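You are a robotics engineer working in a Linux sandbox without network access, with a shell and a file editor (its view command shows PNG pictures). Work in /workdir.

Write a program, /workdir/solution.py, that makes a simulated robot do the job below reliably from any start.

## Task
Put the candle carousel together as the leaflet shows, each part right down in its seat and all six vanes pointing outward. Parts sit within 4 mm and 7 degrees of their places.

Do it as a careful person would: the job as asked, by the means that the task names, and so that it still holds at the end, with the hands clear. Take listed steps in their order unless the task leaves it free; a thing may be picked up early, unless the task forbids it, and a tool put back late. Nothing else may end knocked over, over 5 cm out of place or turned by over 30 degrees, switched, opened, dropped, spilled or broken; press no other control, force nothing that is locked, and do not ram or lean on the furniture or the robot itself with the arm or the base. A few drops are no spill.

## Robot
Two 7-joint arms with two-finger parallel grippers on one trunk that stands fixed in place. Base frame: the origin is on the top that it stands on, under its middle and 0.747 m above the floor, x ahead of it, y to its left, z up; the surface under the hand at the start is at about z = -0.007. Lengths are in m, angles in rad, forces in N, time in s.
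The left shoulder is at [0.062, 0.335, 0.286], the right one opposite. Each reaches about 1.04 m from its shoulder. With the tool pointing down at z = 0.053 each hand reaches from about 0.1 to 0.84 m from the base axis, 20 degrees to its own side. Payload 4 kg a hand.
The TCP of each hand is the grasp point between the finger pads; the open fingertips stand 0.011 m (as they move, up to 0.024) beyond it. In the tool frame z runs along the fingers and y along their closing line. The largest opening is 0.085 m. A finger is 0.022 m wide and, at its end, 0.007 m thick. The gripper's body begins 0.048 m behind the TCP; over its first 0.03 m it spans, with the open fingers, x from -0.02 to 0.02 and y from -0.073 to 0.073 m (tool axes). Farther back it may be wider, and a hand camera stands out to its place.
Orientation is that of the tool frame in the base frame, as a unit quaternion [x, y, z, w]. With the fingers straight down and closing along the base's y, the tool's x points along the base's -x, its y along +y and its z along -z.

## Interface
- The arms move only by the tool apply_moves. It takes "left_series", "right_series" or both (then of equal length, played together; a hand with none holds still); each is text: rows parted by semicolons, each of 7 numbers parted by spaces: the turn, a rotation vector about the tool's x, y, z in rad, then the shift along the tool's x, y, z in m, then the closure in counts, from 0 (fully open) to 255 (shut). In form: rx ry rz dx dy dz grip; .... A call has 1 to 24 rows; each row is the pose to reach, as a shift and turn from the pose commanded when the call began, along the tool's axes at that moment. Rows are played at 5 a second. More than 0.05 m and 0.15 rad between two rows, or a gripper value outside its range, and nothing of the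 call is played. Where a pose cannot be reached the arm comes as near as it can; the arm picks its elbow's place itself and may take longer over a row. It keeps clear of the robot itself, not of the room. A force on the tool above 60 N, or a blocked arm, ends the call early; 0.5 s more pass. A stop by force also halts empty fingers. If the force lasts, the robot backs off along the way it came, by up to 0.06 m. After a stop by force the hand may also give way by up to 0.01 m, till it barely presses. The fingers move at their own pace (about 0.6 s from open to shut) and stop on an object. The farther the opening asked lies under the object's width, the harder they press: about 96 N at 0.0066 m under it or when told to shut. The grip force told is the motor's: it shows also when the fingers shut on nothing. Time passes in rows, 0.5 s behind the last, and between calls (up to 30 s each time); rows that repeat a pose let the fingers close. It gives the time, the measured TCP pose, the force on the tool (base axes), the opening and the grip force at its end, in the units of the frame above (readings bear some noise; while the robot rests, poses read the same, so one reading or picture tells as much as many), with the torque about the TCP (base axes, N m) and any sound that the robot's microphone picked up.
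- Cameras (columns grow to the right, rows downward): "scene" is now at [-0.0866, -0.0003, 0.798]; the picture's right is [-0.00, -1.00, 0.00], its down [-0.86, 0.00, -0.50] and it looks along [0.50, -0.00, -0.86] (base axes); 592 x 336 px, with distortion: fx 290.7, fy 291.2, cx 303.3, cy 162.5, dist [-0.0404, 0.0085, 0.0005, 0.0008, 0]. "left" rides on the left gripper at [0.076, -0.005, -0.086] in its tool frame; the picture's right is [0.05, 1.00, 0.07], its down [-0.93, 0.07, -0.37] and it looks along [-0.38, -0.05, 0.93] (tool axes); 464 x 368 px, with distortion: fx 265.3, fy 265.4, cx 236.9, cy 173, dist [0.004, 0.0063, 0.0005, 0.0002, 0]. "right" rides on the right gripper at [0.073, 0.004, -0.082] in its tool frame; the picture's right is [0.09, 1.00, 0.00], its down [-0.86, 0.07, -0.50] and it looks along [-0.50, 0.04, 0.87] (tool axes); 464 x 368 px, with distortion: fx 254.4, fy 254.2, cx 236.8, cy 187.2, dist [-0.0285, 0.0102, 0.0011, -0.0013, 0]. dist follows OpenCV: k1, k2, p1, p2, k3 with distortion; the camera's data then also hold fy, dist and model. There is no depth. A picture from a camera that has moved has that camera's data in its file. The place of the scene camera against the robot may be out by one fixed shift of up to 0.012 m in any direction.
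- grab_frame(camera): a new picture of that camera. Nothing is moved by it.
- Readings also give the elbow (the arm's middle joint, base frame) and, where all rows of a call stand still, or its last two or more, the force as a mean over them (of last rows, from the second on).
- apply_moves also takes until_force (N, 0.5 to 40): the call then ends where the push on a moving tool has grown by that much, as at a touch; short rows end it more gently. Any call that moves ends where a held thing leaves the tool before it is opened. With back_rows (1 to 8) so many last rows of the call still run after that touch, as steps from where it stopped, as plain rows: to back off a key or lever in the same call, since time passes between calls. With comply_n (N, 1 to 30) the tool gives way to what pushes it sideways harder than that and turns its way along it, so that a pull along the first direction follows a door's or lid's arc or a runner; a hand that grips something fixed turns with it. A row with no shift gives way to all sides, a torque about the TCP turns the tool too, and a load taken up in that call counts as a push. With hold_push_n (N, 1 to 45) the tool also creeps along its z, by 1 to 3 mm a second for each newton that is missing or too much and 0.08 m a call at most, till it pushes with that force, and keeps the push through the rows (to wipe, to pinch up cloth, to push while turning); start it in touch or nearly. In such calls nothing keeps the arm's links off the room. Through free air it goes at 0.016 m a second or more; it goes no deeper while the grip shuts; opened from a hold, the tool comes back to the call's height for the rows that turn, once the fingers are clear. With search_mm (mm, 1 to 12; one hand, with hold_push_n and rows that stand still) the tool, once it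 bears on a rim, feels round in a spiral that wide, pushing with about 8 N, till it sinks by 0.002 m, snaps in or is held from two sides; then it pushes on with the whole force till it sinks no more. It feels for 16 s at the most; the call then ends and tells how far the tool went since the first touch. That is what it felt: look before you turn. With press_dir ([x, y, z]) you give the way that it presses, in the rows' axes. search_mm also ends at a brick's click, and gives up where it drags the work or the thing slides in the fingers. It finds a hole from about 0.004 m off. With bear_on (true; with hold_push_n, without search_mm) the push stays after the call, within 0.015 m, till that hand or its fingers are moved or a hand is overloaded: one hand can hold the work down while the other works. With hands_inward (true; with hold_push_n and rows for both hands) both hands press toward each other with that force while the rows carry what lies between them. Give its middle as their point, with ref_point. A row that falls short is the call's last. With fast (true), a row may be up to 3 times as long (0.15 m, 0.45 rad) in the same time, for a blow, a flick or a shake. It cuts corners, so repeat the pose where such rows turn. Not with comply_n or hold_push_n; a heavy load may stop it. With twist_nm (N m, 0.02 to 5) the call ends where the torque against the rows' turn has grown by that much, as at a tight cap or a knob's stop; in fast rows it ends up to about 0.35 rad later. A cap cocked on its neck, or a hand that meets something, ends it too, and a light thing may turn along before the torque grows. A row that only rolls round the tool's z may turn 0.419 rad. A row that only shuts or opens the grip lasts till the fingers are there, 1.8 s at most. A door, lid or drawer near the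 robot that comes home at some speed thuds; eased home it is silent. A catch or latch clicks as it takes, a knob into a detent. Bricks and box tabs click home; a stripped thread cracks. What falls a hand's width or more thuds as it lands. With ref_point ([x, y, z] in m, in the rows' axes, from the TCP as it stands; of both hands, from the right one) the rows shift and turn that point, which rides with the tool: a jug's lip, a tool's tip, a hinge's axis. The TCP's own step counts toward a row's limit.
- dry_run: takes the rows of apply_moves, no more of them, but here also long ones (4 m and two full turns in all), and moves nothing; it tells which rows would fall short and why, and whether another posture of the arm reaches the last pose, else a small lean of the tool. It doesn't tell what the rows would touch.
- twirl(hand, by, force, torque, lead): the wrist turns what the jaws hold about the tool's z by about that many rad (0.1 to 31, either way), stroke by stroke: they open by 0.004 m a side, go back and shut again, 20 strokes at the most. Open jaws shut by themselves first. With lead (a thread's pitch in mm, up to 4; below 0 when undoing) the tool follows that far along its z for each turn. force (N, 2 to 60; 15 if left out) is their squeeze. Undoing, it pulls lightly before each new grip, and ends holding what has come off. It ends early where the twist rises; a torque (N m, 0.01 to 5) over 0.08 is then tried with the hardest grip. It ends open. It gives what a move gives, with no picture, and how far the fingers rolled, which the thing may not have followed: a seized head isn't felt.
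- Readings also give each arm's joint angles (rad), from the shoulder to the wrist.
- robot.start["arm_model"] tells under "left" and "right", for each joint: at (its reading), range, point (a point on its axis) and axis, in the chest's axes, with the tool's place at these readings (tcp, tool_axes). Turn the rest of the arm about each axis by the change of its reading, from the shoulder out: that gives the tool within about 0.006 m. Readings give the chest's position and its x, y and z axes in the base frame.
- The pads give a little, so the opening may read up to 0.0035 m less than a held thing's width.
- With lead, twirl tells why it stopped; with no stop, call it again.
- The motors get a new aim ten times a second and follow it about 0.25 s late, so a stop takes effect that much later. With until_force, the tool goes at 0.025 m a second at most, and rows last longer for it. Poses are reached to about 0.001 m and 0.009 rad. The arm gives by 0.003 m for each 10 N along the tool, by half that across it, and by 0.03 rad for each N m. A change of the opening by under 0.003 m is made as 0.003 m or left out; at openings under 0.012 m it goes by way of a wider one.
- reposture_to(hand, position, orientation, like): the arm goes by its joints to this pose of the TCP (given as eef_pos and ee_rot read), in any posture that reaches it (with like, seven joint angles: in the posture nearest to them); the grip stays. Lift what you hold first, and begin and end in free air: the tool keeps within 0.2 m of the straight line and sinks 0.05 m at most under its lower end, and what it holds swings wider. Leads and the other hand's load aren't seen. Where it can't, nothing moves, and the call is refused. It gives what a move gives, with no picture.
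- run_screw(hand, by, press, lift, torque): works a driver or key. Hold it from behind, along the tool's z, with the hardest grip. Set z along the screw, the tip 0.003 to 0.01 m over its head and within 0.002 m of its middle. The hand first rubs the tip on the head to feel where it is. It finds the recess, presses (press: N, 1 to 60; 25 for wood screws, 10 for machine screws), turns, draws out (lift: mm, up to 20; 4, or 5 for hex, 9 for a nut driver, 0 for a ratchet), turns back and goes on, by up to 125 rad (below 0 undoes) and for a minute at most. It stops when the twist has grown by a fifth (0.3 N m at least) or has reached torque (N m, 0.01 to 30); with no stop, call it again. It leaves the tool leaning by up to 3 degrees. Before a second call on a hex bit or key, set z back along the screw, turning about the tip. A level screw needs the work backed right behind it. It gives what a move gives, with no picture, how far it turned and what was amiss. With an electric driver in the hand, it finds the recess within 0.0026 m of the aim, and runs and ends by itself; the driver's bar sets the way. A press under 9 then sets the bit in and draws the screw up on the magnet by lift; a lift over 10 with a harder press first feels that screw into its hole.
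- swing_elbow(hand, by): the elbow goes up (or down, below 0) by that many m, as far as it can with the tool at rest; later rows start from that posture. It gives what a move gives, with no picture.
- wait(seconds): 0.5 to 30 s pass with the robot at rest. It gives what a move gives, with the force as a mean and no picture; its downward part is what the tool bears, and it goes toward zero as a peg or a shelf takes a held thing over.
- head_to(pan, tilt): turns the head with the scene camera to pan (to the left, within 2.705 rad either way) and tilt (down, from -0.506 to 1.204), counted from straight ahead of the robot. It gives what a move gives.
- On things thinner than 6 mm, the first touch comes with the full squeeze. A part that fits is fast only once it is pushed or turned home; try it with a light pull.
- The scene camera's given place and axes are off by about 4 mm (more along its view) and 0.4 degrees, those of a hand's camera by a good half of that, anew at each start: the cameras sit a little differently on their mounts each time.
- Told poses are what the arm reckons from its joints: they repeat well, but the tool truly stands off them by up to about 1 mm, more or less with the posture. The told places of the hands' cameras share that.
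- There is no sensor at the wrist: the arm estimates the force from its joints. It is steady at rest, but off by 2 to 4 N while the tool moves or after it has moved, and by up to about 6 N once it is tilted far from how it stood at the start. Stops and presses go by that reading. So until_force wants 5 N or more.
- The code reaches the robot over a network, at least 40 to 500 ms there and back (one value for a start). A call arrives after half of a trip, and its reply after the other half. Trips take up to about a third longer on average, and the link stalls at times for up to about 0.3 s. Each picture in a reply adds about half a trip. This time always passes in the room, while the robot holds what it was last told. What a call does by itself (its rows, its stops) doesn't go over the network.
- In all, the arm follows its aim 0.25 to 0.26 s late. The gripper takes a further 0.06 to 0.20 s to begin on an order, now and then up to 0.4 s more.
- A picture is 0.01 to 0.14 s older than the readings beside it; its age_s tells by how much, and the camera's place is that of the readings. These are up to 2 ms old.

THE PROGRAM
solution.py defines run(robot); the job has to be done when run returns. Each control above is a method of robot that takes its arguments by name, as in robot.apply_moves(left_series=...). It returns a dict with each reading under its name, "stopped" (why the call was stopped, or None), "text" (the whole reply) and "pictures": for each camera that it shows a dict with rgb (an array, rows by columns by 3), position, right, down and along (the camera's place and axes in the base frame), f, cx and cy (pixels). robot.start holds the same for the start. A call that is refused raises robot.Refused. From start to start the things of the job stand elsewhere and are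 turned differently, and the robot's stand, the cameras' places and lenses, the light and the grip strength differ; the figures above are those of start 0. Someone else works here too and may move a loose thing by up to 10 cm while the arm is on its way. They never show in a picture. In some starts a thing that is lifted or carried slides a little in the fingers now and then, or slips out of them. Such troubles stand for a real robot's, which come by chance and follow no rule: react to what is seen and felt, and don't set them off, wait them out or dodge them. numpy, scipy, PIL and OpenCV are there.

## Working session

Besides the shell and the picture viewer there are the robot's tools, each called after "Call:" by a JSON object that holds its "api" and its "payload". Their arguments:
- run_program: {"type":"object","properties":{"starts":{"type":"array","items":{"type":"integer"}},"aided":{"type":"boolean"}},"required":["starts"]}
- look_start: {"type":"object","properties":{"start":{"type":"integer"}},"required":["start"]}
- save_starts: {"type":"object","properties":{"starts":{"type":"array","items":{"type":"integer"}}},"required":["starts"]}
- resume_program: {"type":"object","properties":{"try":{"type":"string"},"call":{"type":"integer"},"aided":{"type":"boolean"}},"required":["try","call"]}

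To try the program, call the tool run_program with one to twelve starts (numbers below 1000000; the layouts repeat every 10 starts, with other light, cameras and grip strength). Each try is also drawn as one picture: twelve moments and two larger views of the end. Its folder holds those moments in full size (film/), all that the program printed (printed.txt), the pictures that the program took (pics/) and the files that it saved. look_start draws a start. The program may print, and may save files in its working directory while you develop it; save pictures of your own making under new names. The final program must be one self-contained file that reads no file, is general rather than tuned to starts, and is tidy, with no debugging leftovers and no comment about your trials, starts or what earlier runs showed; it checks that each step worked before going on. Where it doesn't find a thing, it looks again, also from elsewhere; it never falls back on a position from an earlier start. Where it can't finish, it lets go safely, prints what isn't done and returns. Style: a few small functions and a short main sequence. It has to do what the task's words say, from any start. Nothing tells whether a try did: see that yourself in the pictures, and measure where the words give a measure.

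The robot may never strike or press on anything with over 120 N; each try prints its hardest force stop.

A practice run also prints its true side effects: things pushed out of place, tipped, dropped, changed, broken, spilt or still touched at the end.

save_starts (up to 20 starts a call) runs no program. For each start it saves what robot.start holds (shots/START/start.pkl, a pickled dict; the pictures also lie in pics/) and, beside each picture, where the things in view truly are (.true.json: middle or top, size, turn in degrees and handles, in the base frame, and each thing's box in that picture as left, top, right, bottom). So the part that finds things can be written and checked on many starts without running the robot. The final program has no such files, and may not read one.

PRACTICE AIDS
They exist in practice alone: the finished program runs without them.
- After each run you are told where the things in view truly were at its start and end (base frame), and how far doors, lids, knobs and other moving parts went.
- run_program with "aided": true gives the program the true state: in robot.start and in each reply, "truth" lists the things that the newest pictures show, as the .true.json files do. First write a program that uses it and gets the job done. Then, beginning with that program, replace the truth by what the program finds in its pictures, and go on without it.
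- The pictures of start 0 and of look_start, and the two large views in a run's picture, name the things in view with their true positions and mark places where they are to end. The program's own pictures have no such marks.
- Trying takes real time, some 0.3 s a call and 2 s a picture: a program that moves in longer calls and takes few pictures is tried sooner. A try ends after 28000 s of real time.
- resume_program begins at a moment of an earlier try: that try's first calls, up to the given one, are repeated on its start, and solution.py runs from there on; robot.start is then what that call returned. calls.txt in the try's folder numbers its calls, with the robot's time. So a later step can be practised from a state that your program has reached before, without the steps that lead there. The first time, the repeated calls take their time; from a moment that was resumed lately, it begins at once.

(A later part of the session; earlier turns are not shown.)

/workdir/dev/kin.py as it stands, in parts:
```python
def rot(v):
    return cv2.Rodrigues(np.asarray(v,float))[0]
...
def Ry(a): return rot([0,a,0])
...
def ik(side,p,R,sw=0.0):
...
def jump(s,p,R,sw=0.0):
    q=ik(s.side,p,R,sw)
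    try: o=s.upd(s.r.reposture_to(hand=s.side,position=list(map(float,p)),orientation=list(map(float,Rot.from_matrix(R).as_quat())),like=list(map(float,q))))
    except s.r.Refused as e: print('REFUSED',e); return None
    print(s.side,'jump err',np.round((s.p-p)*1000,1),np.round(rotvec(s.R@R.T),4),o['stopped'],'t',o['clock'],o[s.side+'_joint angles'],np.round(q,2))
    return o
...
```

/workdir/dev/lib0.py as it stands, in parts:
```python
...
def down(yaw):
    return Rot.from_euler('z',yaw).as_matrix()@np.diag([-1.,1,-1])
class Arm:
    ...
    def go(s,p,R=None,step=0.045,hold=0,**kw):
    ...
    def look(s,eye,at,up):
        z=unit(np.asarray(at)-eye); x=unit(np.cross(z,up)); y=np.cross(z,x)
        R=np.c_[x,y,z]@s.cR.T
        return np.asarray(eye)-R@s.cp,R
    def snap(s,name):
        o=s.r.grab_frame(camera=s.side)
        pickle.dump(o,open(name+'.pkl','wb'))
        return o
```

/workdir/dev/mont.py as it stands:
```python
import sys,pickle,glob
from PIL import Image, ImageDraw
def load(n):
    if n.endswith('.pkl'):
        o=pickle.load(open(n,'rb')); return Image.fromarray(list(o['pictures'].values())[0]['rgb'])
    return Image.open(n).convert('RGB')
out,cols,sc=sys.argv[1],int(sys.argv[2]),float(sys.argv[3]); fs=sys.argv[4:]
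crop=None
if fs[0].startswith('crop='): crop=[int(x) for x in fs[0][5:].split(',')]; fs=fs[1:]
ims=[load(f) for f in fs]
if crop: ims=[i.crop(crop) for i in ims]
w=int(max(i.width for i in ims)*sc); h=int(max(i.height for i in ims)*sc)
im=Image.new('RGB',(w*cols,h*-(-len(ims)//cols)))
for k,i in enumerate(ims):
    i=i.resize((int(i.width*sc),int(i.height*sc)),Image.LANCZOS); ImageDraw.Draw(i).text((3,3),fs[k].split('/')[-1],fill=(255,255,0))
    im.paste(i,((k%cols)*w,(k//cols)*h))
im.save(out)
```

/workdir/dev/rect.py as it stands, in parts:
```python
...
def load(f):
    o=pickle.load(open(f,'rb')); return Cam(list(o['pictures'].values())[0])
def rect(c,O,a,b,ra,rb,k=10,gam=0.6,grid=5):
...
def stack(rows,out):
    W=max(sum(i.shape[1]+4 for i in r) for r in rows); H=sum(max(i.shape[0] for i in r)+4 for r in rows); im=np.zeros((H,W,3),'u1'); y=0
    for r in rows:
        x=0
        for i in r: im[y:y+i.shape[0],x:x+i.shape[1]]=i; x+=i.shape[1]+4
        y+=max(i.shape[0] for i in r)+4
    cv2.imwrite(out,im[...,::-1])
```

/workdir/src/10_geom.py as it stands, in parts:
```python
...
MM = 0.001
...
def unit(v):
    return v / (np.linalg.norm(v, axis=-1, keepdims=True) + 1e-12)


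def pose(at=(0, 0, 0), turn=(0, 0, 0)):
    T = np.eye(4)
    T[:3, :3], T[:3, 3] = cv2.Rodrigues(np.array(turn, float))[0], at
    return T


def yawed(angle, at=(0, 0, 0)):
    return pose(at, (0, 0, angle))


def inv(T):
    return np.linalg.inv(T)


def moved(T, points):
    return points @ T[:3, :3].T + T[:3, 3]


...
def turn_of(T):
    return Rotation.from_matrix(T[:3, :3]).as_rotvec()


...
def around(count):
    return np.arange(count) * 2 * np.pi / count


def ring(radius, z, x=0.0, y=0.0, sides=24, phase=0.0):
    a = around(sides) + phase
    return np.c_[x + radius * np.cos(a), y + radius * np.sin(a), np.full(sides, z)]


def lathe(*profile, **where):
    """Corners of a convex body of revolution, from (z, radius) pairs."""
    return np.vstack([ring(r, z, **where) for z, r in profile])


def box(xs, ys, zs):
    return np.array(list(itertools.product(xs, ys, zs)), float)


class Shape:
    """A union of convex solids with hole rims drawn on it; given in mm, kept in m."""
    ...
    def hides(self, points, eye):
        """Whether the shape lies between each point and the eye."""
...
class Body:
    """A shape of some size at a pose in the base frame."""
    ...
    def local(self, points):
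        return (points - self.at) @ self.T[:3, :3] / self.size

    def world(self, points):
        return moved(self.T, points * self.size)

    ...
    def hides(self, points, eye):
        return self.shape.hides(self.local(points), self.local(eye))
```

View /workdir/v/a.png

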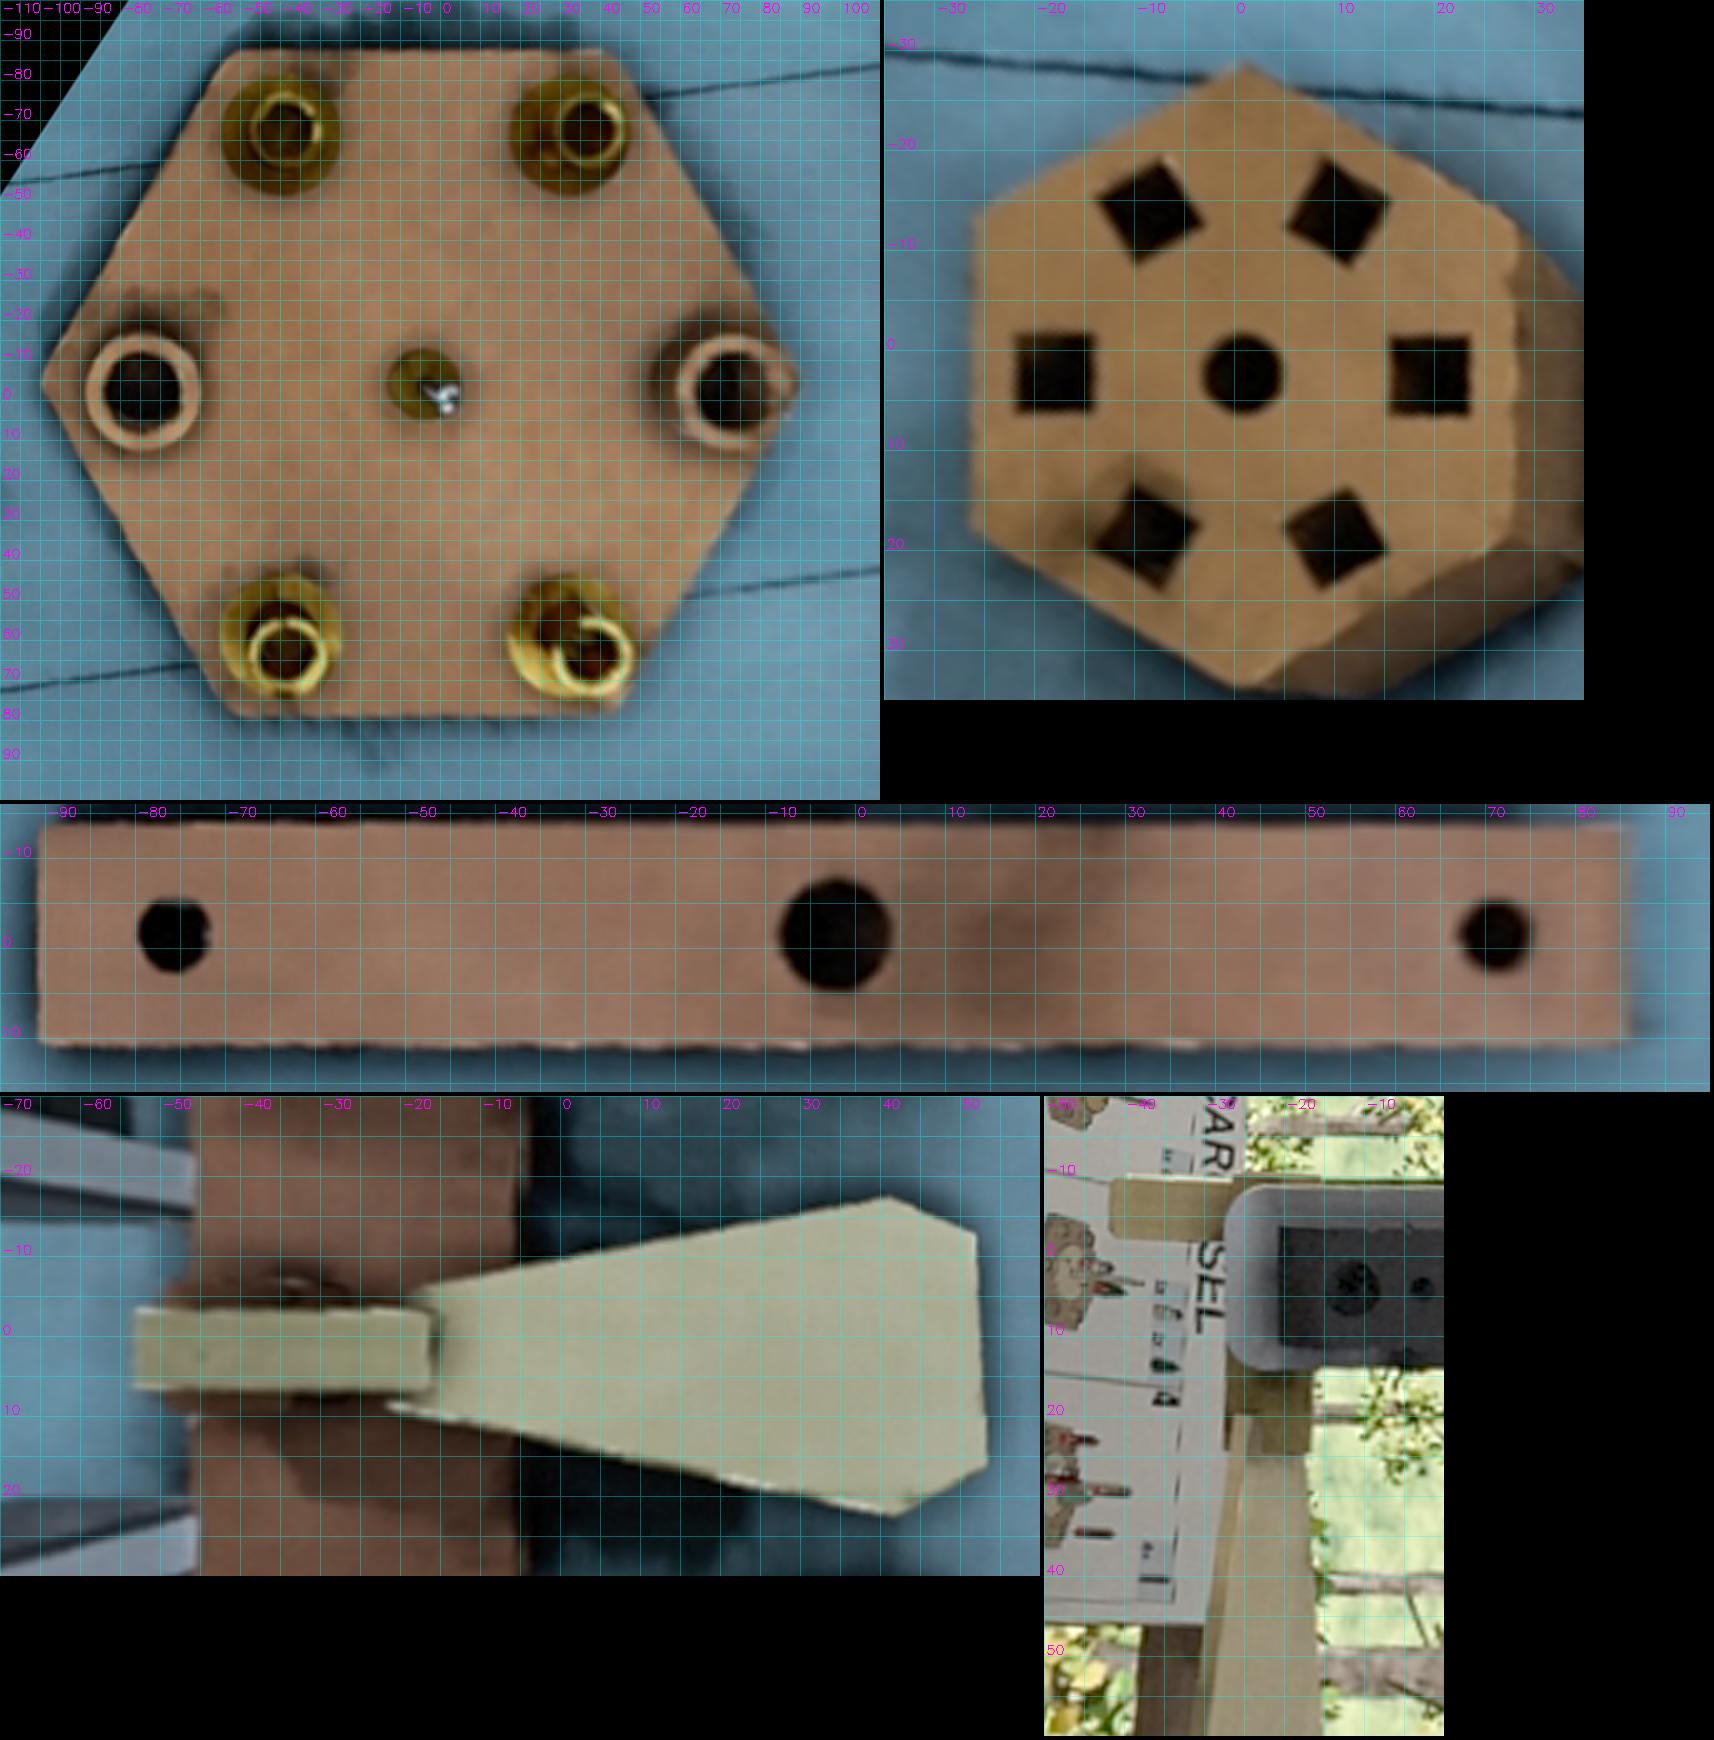

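```bash
cd /workdir && cat > src/30_vision.py <<'EOF'
# ---------------------------------------------------------------- measuring by outlines

class View:
    """A picture of the hand's camera. `mount` corrects the camera's stated pose."""

    def __init__(self, picture, mount, hand):
        self.rgb, self.mount, self.hand = picture["rgb"], mount, hand
        axes = np.array([picture["right"], picture["down"], picture["along"]]).T
        self.stated = pose(picture["position"], Rotation.from_matrix(axes).as_rotvec())
        self.focal = np.array([picture["f"], picture.get("fy", picture["f"])])
        self.centre = np.array([picture["cx"], picture["cy"]])
        self.dist = picture.get("dist", np.zeros(5))
        mix = np.float32([[0.3, 0.5, 0.2], [0.6, 0, -0.6], [0.35, -0.7, 0.35]])
        fine = cv2.resize(np.float32(self.rgb) @ mix.T, None, fx=2, fy=2, interpolation=cv2.INTER_CUBIC)
        fine = cv2.GaussianBlur(fine, (0, 0), 1.0)
        gx, gy = (cv2.Sobel(fine, -1, *d, scale=0.25) for d in ((1, 0), (0, 1)))
        light = cv2.GaussianBlur(fine[..., 0], (0, 0), 10) + 40
        self.slopes = np.dstack([(a * b).sum(2) / light ** 2 for a, b in ((gx, gx), (gx, gy), (gy, gy))])

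    @property
    def T(self):
        return self.stated @ self.mount

    @property
    def eye(self):
        return self.T[:3, 3]

    def project(self, points):
        q = moved(inv(self.T), points)
        x, y = (np.clip(q[..., k] / np.maximum(q[..., 2], 1e-4), -1.6, 1.6) for k in (0, 1))
        k1, k2, p1, p2 = self.dist[:4]
        r = x * x + y * y
        gain = 1 + k1 * r + k2 * r * r + 2 * (p1 * y + p2 * x)
        return np.stack([x * gain + p2 * r, y * gain + p1 * r], -1) * self.focal + self.centre

    def shows(self, points, others=()):
        """Which points lie in the picture with nothing in front of them."""
        uv = self.project(points)
        seen = ((uv > 3) & (uv < np.array(self.rgb.shape[1::-1]) - 4)).all(1)
        for body in (self.hand, *others):
            bounds = self.project(body.world(body.shape.corners))
            near = seen & ((uv > bounds.min(0)) & (uv < bounds.max(0))).all(1)
            if near.any():
                seen[near] = ~body.hides(points[near], self.eye)
        return seen

    def outline(self, body, others=()):
        """A body's visible edge points, their normals in the picture and the pixels per metre."""
        index = body.shape.outline(body.local(self.eye))
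        index = index[self.shows(body.world(body.shape.marks[index]), [b for b in others if b is not body])]
        points = body.world(body.shape.marks[index])
        gain = (self.project(points[:, None] + 1e-5 * np.eye(3)) - self.project(points)[:, None]) / 1e-5
        along = np.einsum("nk,nkj->nj", body.shape.along[index] @ body.T[:3, :3].T, gain)
        return points, unit(along[:, ::-1] * [1, -1]), gain

    def contrast(self, uv, normal):
        """Strength of the edges across `normal` (n, 2) at the pixels `uv` (n, m, 2)."""
        xx, xy, yy = cv2.remap(self.slopes, np.float32(uv * 2 + 0.5), None, cv2.INTER_LINEAR).transpose(2, 0, 1)
        a, b = np.float32(normal.T[:, :, None])
        across = np.maximum(a * a * xx + 2 * a * b * xy + b * b * yy, 0)
        return np.maximum(np.sqrt(across) - np.sqrt(np.maximum(xx + yy - across, 0)), 0)

    def nearest_edges(self, uv, normal, reach):
        """Distance in pixels from each point to the best edge along its normal, and its weight."""
        steps = np.arange(-reach - 0.5, reach + 0.6, 0.5)
        s = self.contrast(uv[:, None] + steps[:, None] * normal[:, None], normal)
        peaks = (s[:, 1:-1] > s[:, :-2]) & (s[:, 1:-1] >= s[:, 2:])
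        best = (peaks * s[:, 1:-1] * np.exp(-2 * (steps[1:-1] / reach) ** 2)).argmax(1)
        before, top, after = (s[np.arange(len(s)), best + k] for k in range(3))
        shift = 0.25 * (after - before) / np.maximum(2 * top - before - after, 1e-6)
        return steps[best + 1] + np.clip(shift, -0.5, 0.5), peaks.any(1) * top ** 2 / (top ** 2 + FAINT ** 2)


FAINT = 0.04
EOF
cat > dev/shapefit.py <<'EOF'
import pickle,glob,json
from scipy.spatial import cKDTree
exec(open('src/10_geom.py').read()); exec(open('src/30_vision.py').read())
np.set_printoptions(precision=2,suppress=True,linewidth=200)
def hand_shape(gap):
    g=gap/MM/2; tip=24-13*(gap/0.085)**2
    pad=box((-12.5,12.5),(g-.5,g+9),(tip-40,tip+1.5)); link=np.vstack([box((-10,10),(g+5,g+16),(tip-4,)),box((-21,21),(g+3,g+35),(tip-40,)),box((-21,21),(3,73),(-60,))])
    return Shape([s*[1,m,1] for s in (pad,link) for m in (1,-1)]+[box((-22,22),(-73,73),(-80,-46))])
def loadview(f,mount,gap,M):
    pic=list(pickle.load(open(f,'rb'))['pictures'].values())[0]
    v=View(pic,mount,None); v.hand=Body(hand_shape(gap),v.stated@inv(M)); v.name=f; return v
def mountof(st,side):
    o=pickle.load(open(f'shots/{st}/start.pkl','rb')); v=View(o['pictures'][side],np.eye(4),None)
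    return inv(pose(o[side+'_eef_pos'],Rotation.from_quat(o[side+'_ee_rot']).as_rotvec()))@v.stated
def shapefit(items,views,mount,camfree=True,off=0.4*MM,its=(8,6,4,3,3,2,2,2),shape_from=2,others=()):
    # items: list of (maker, params, freekeys, [(Body, sigma6)])
    bodies=[b for it in items for b,_ in it[3]]; V=len(views); offs=np.zeros((V,3)); st0=[v.stated.copy() for v in views]; cam=np.zeros(7); f0=[v.focal.copy() for v in views]
    for n,reach in enumerate(its):
        sig=[*([3*MM]*3+[0.005]*3+[0.003] if camfree else [1e-8]*7),*[off]*(3*V)]; cur=[*cam,*offs.ravel()]; idx=[]
        for mk,P,keys,bs in items:
            k0=len(sig); sig+=[1.0 if n>=shape_from else 1e-6]*len(keys); b0=len(sig)
            for b,s in bs: sig+=list(np.array(s)+1e-8)
            idx.append((k0,b0))
        N=len(sig); cur=np.r_[cur,np.zeros(N-len(cur))]; H=np.diag(1/np.array(sig)**2); g=-H@cur; rs=[]
        for (mk,P,keys,bs),(k0,b0) in zip(items,idx):
            sh=mk(**P); alt=[mk(**{**P,k:P[k]+0.01}).marks for k in keys]; trees=[cKDTree(a) for a in alt]
            for j,(b,s) in enumerate(bs):
                b.shape=sh
                for vi,v in enumerate(views):
                    pts,nrm,gain=v.outline(b,bodies+list(others))
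                    if len(pts)<5: continue
                    r,w=v.nearest_edges(v.project(pts),nrm,reach); G=np.einsum('nkj,nj->nk',gain,nrm); w=w/(1+(r/(reach/4))**2)**2
                    J=np.zeros((len(r),N)); R=v.T[:3,:3]; J[:,:3]=-G@R; J[:,3:6]=-np.cross(pts-v.eye,G)@R; J[:,6]=((v.project(pts)-v.centre)*nrm).sum(1); J[:,7+3*vi:10+3*vi]=-G
                    loc=b.local(pts)
                    for k,(a,t) in enumerate(zip(alt,trees)):
                        dd,ii=t.query(loc); J[:,k0+k]=(((a[ii]-loc)@b.T[:3,:3].T)*G).sum(1)/0.01*(dd<.2*MM)
                    J[:,b0+6*j:b0+6*j+3]=G; J[:,b0+6*j+3:b0+6*j+6]=np.cross(pts-b.at,G)
                    H+=J.T@(J*w[:,None]); g+=J.T@(w*r); rs.append(np.abs(r))
        d=np.linalg.solve(H,g); C=np.sqrt(np.diag(inv(H))); cam+=d[:7]; mount[:]=mount@pose(d[:3],d[3:6]); offs+=d[7:7+3*V].reshape(V,3)
        for v,s,o,f in zip(views,st0,offs,f0): v.stated=pose(o)@s; v.focal=f*(1+cam[6])
        for (mk,P,keys,bs),(k0,b0) in zip(items,idx):
            for k,key in enumerate(keys): P[key]+=np.clip(d[k0+k],-1.5,1.5)
            for j,(b,s) in enumerate(bs):
                e=d[b0+6*j:b0+6*j+6]; b.T=pose(b.at+e[:3],e[3:])@pose(-b.at)@b.T; b.shape=mk(**P)
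    print('median res',np.median(np.concatenate(rs)),'mount',mount[:3,3]/MM,turn_of(mount)*1000,'f',cam[6]); print('offs rms',np.sqrt((offs**2).mean(0))/MM,np.abs(offs).max(0)/MM)
    for (mk,P,keys,bs),(k0,b0) in zip(items,idx):
        print(mk.__name__,', '.join(f'{k}={P[k]:.2f}' for k in P))
        for b,_ in bs: print('   ',b.at/MM,np.degrees(Rotation.from_matrix(b.T[:3,:3]).as_euler('ZYX')))
def overlay(v,bodies,k=3,crop=None):
    im=cv2.resize((255*(v.rgb/255)**.75).astype('u1'),None,fx=k,fy=k,interpolation=cv2.INTER_CUBIC); al=[]
    for b in bodies:
        uv=(v.project(v.outline(b,bodies)[0])+.5)*k-.5; al.append(uv)
        for u in uv.round().astype(int): im[u[1],u[0]]=(0,255,255); im[u[1],u[0]+1]=(0,255,255)
    if crop:
        c=np.vstack(al[:1]); c=((c.min(0)+c.max(0))/2).astype(int) if len(c) else np.array(im.shape[1::-1])//2; c=np.clip(c,np.array(crop)//2,np.array(im.shape[1::-1])-np.array(crop)//2)
        im=im[c[1]-crop[1]//2:c[1]+crop[1]//2,c[0]-crop[0]//2:c[0]+crop[0]//2]
    return im
def grid(ims,cols,out):
    h=max(i.shape[0] for i in ims); w=max(i.shape[1] for i in ims); im=np.zeros((h*-(-len(ims)//cols),w*cols,3),'u1')
    for k,i in enumerate(ims): im[k//cols*h:k//cols*h+i.shape[0],k%cols*w:k%cols*w+i.shape[1]]=i
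    cv2.imwrite(out,im[...,::-1])
FLAT=[.02,.02,0,0,0,.3]; FLATZ=[.02,.02,.02,0,0,.3]
def base(R,h,sr,so,si,sh,cr,co,ci,ch,dr,dh,wr,wh,pr,ph):
    hexa=lathe((0,R),(h,R),sides=6); S=[hexa]; rims=[]
    for k,a in enumerate(around(6)):
        if k%3==0: w=dict(x=sr*np.cos(a),y=sr*np.sin(a)); S.append(lathe((h-2,so),(sh,so),**w)); rims.append(ring(si,sh,**w))
        else: w=dict(x=cr*np.cos(a),y=cr*np.sin(a)); S+=[lathe((h-2,co),(ch,co),**w),lathe((h-2,dr),(dh,dr),**w)]; rims.append(ring(ci,ch,**w))
    S+=[lathe((h-2,wr),(wh,wr)),lathe((h-2,pr),(ph-1,pr),(ph,pr-1),sides=12)]
    return Shape(S,rims)
def hub(R,h,cr,hr,w):
    sq=np.array([[hr-w,-w,h],[hr+w,-w,h],[hr+w,w,h],[hr-w,w,h]])
    return Shape([lathe((0,R),(h,R),sides=6,phase=np.pi/6)],[ring(cr,h,sides=16)]+[moved(yawed(a),sq) for a in around(6)])
def beam(L,w,h,cr,er,ex):
    return Shape([box((-L,L),(-w,w),(0,h))],[ring(cr,h),ring(er,h,ex,sides=16),ring(er,h,-ex,sides=16)])
EOF
cat > dev/cal2.py <<'EOF'
exec(open('dev/shapefit.py').read())
M=mountof(1,'right'); mount=np.eye(4)
views=[loadview(f,mount,0.085,M) for f in sorted(glob.glob('runs/005_start1/base*.pkl'))+['runs/005_start1/hub_top.pkl','runs/003_start1/hub.pkl','runs/003_start1/beam.pkl']]+[loadview('runs/005_start1/beam_top.pkl',mount,0.045,M)]
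Pb=dict(R=103.9,h=16,sr=75,so=14.5,si=10.5,sh=32,cr=77,co=10,ci=7.3,ch=32,dr=16,dh=18,wr=9.5,wh=18.5,pr=2.5,ph=41)
Ph=dict(R=32.3,h=25,cr=4,hr=19,w=4.2); Pm=dict(L=90.5,w=12.5,h=11.5,cr=6.3,er=4,ex=75)
B=Body(base(**Pb),yawed(np.radians(146),(.416,-.053,-.0024))); Hh=Body(hub(**Ph),yawed(np.radians(-47),(.528,-.196,-.0024))); Bm=Body(beam(**Pm),yawed(np.radians(143),(.538,.043,-.0024)))
items=[(base,Pb,[k for k in Pb if k not in('ph',)],[(B,FLAT)]),(hub,Ph,list(Ph),[(Hh,FLAT)]),(beam,Pm,list(Pm),[(Bm,FLAT)])]
shapefit(items,views,mount,its=(10,8,8,6,6,4,4,3,3,2,2,2),shape_from=3)
pickle.dump(mount,open('dev/mount1.pkl','wb'))
grid([overlay(views[i],[B,Hh,Bm],2) for i in (2,7,8,9)],2,'v/a.png')
EOF
time python3 dev/cal2.py
```

```text
median res 0.2137916535139084 mount [ 2.07  1.32 -2.03] [-0.49 -2.75  2.1 ] f 0.00024218042261916
offs rms [0.18 0.25 0.14] [0.34 0.39 0.31]
base R=103.56, h=16.08, sr=74.82, so=14.57, si=10.42, sh=30.63, cr=76.77, co=9.75, ci=6.89, ch=31.43, dr=16.40, dh=19.13, wr=9.63, wh=19.83, pr=2.96, ph=41.00
    [415.91 -52.96  -2.4 ] [145.83   0.     0.  ]
hub R=32.10, h=24.76, cr=4.08, hr=19.18, w=4.15
    [ 528.09 -196.21   -2.4 ] [-46.57  -0.    -0.  ]
beam L=90.20, w=12.48, h=11.11, cr=6.31, er=4.12, ex=74.88
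    [537.94  42.36  -2.4 ] [142.9   0.    0. ]
real	0m15.844s
user	0m21.159s
sys	0m0.220s
```

View /workdir/v/a.png

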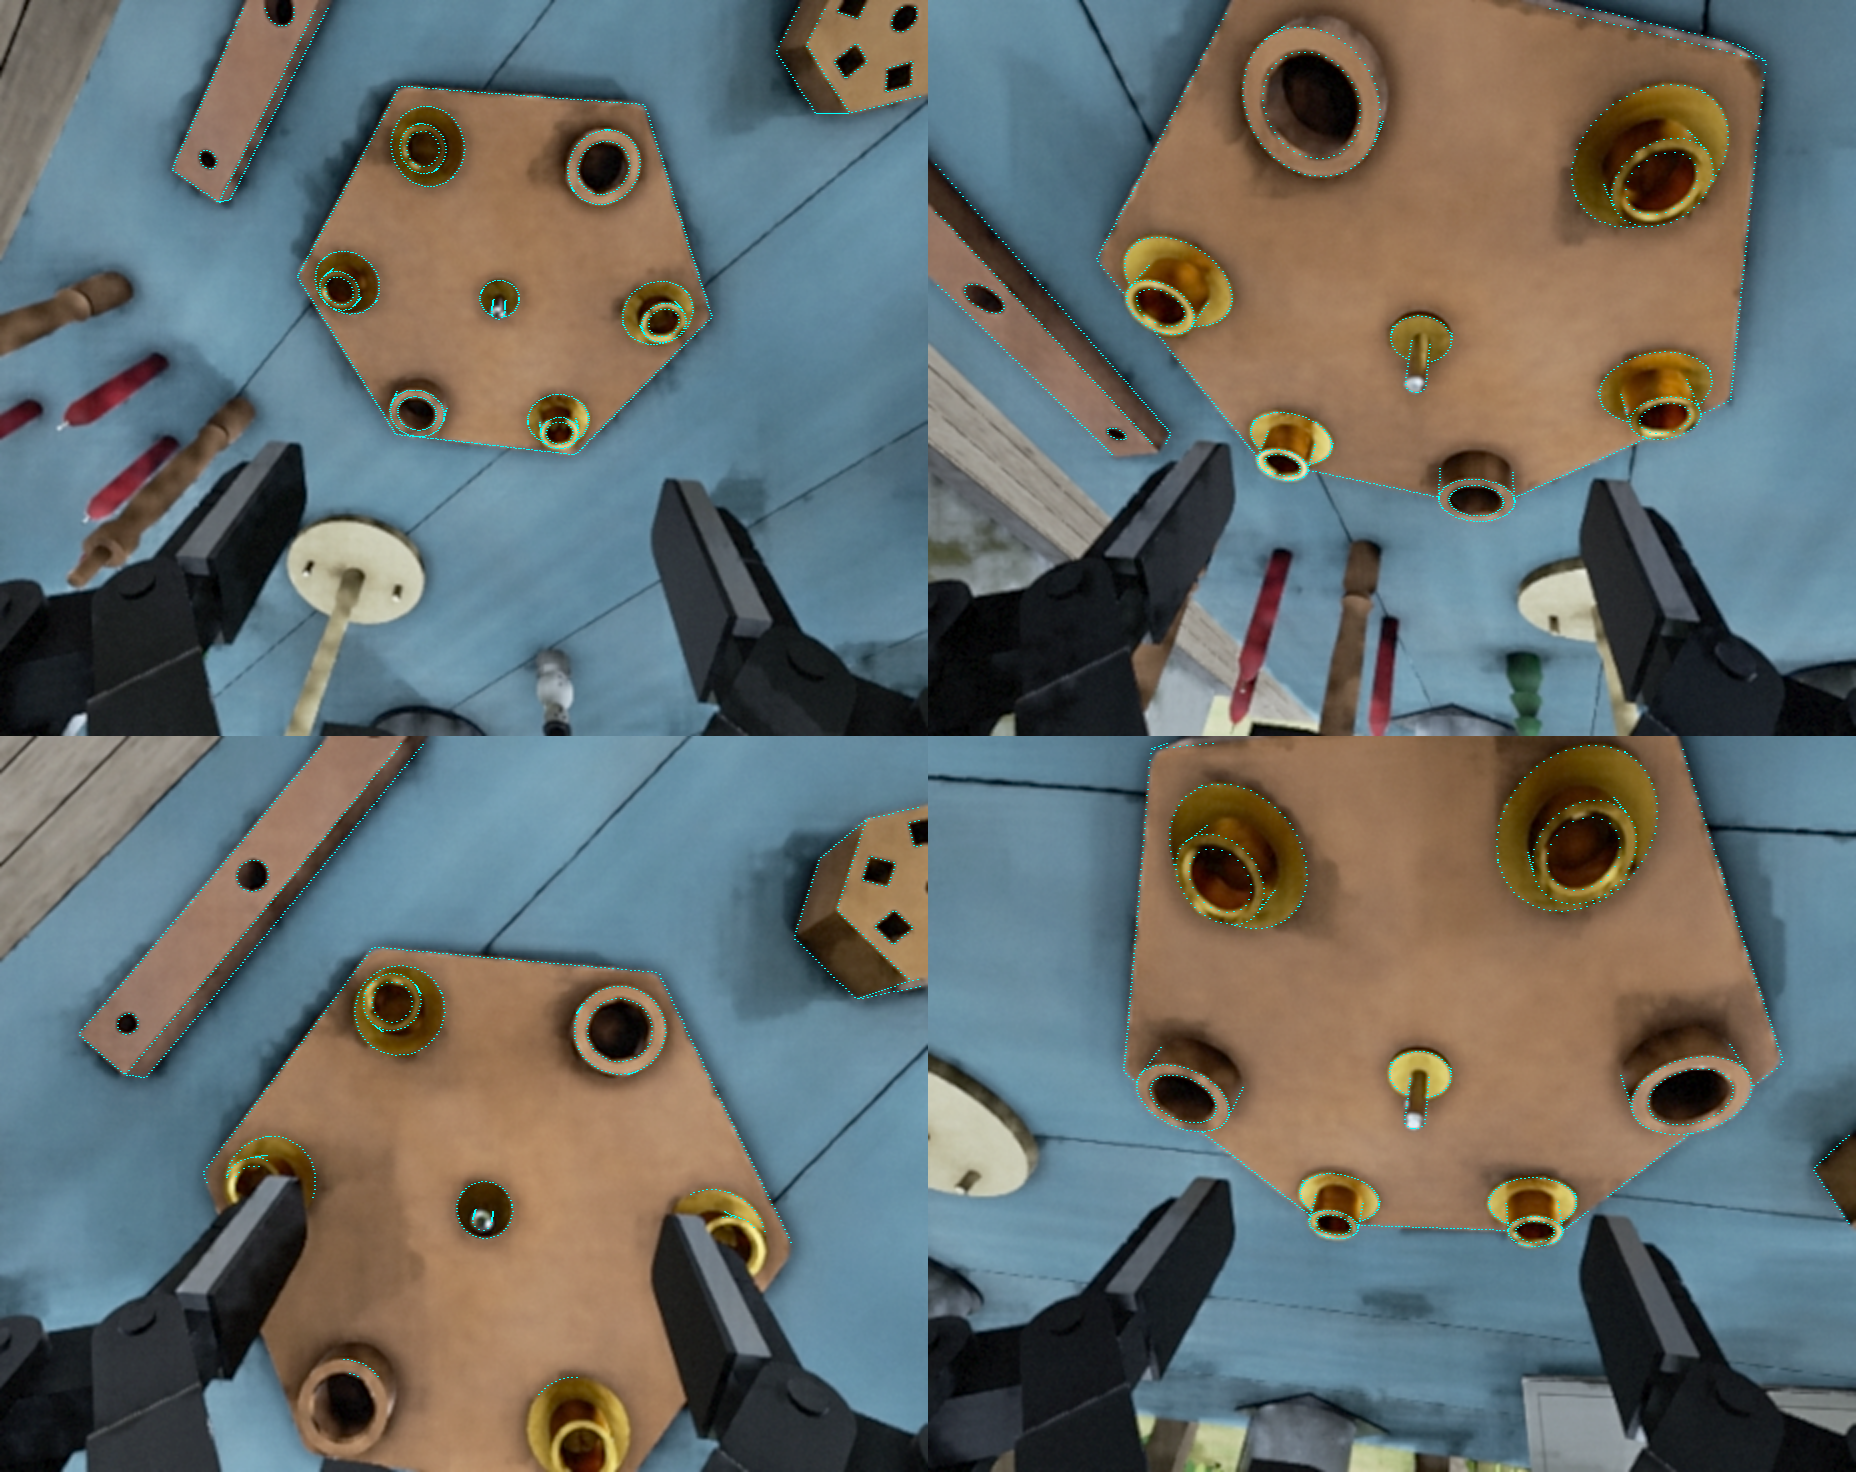

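```bash
cd /workdir
cat dev/lib0.py dev/kin.py > solution.py && cat >> solution.py <<'EOF'
def run(robot):
    A=Arm(robot,'right'); L=Arm(robot,'left')
    T={}
    for t in robot.start['truth']: T.setdefault(t['name'],[]).append(t)
    pickle.dump(robot.start,open('start.pkl','wb'))
    L.go([0.35,0.55,0.35],down(-0.3))
    def view(eye,at):
        eye=np.array(eye); up=np.r_[eye[:2]-[0.06,-0.33],0]; p,R=A.look(eye,at,up)
        if ik('right',p,R) is None or not A.jump(p,R): A.go(p,R)
    A.jump([0.45,-0.2,0.35],down(np.pi))
    for i,(e,a) in enumerate([((.65,-.35),(.72,-.33)),((.68,-.1),(.68,-.2)),((.5,-.2),(.48,-.2)),((.5,.1),(.4,.05)),((.3,.17),(.22,.13)),((.28,-.12),(.2,-.03))]):
        view([*e,0.48],[*a,0]); A.snap('survey%d'%i)
    b=np.array(T['carousel base'][0]['centre'])
    p,R=L.look(np.array([b[0]+0.12,b[1]-0.05,0.33]),b+[0.0,-0.43,0.1],[0,0,1])
    A.jump([0.25,-0.15,0.3],down(np.pi+0.8))
    L.jump([0.5,0.2,0.35],down(-1.3)); L.go(p,R); L.snap('leaf'); L.go([0.5,0.2,0.35],down(-1.3)); L.go([0.35,0.55,0.35],down(-0.3))
    for k,(yaw,tilt,h) in enumerate([(1.7,.5,.09),(3.8,-.15,.14),(5.9,.5,.09),(4.8,0,.2),(2.7,0.2,.17)]):
        R=down(yaw)@Ry(tilt); A.jump(b+[0,0,0.28],R); A.go(b+[0,0,h],R); A.snap('base%d'%k); A.go(b+[0,0,0.28],R)
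    t=np.array(T['turntable'][0]['centre']); R=down(4.3); A.jump(t+[0,0,.25],R); A.go(t+[0,0,.11],R); A.snap('turn'); A.go(t+[0,0,.25],R)
    vs=sorted(T['vane'],key=lambda t:-t['tilt']); t=vs[0] if vs[0]['tilt']>5 else vs[2]; c=np.array(t['centre']); out=unit(np.r_[c[:2]-[0.06,-0.33],0]); far=np.linalg.norm(c[:2]-[0.06,-0.33])
    for k,yaw in enumerate([0.9,2.4,3.9,5.4]):
        R=rot(np.cross(out,[0,0,1])*max(0,(far-0.6)*3))@down(yaw); A.jump(c-R[:,2]*0.2,R); A.go(c-R[:,2]*0.06,R); A.snap('vane%d'%k); A.go(c-R[:,2]*0.2,R)
    if abs(b[0]-0.416)<0.001:
        O=np.array([0.45,-0.1,0.3]); RL=np.array([[1.,0,0],[0,0,1],[0,-1,0]]).T
        A.jump(O-[0,0,.07],down(np.pi)); L.jump([0.35,0.3,0.3],down(np.pi)); L.jump(O-RL@[0.04,0,0.2],RL)
        for j,(yaw,g) in enumerate([(np.pi,200),(np.pi/2,200),(np.pi/2,0)]):
            A.go(O-[0,0,.07],down(yaw)); A.jaw(g); L.snap('hand%d'%j); pickle.dump(A.o,open('hand%d.pose'%j,'wb'))
    print('\n'*700+' '*3000)
EOF
```

```text
(no output)
```

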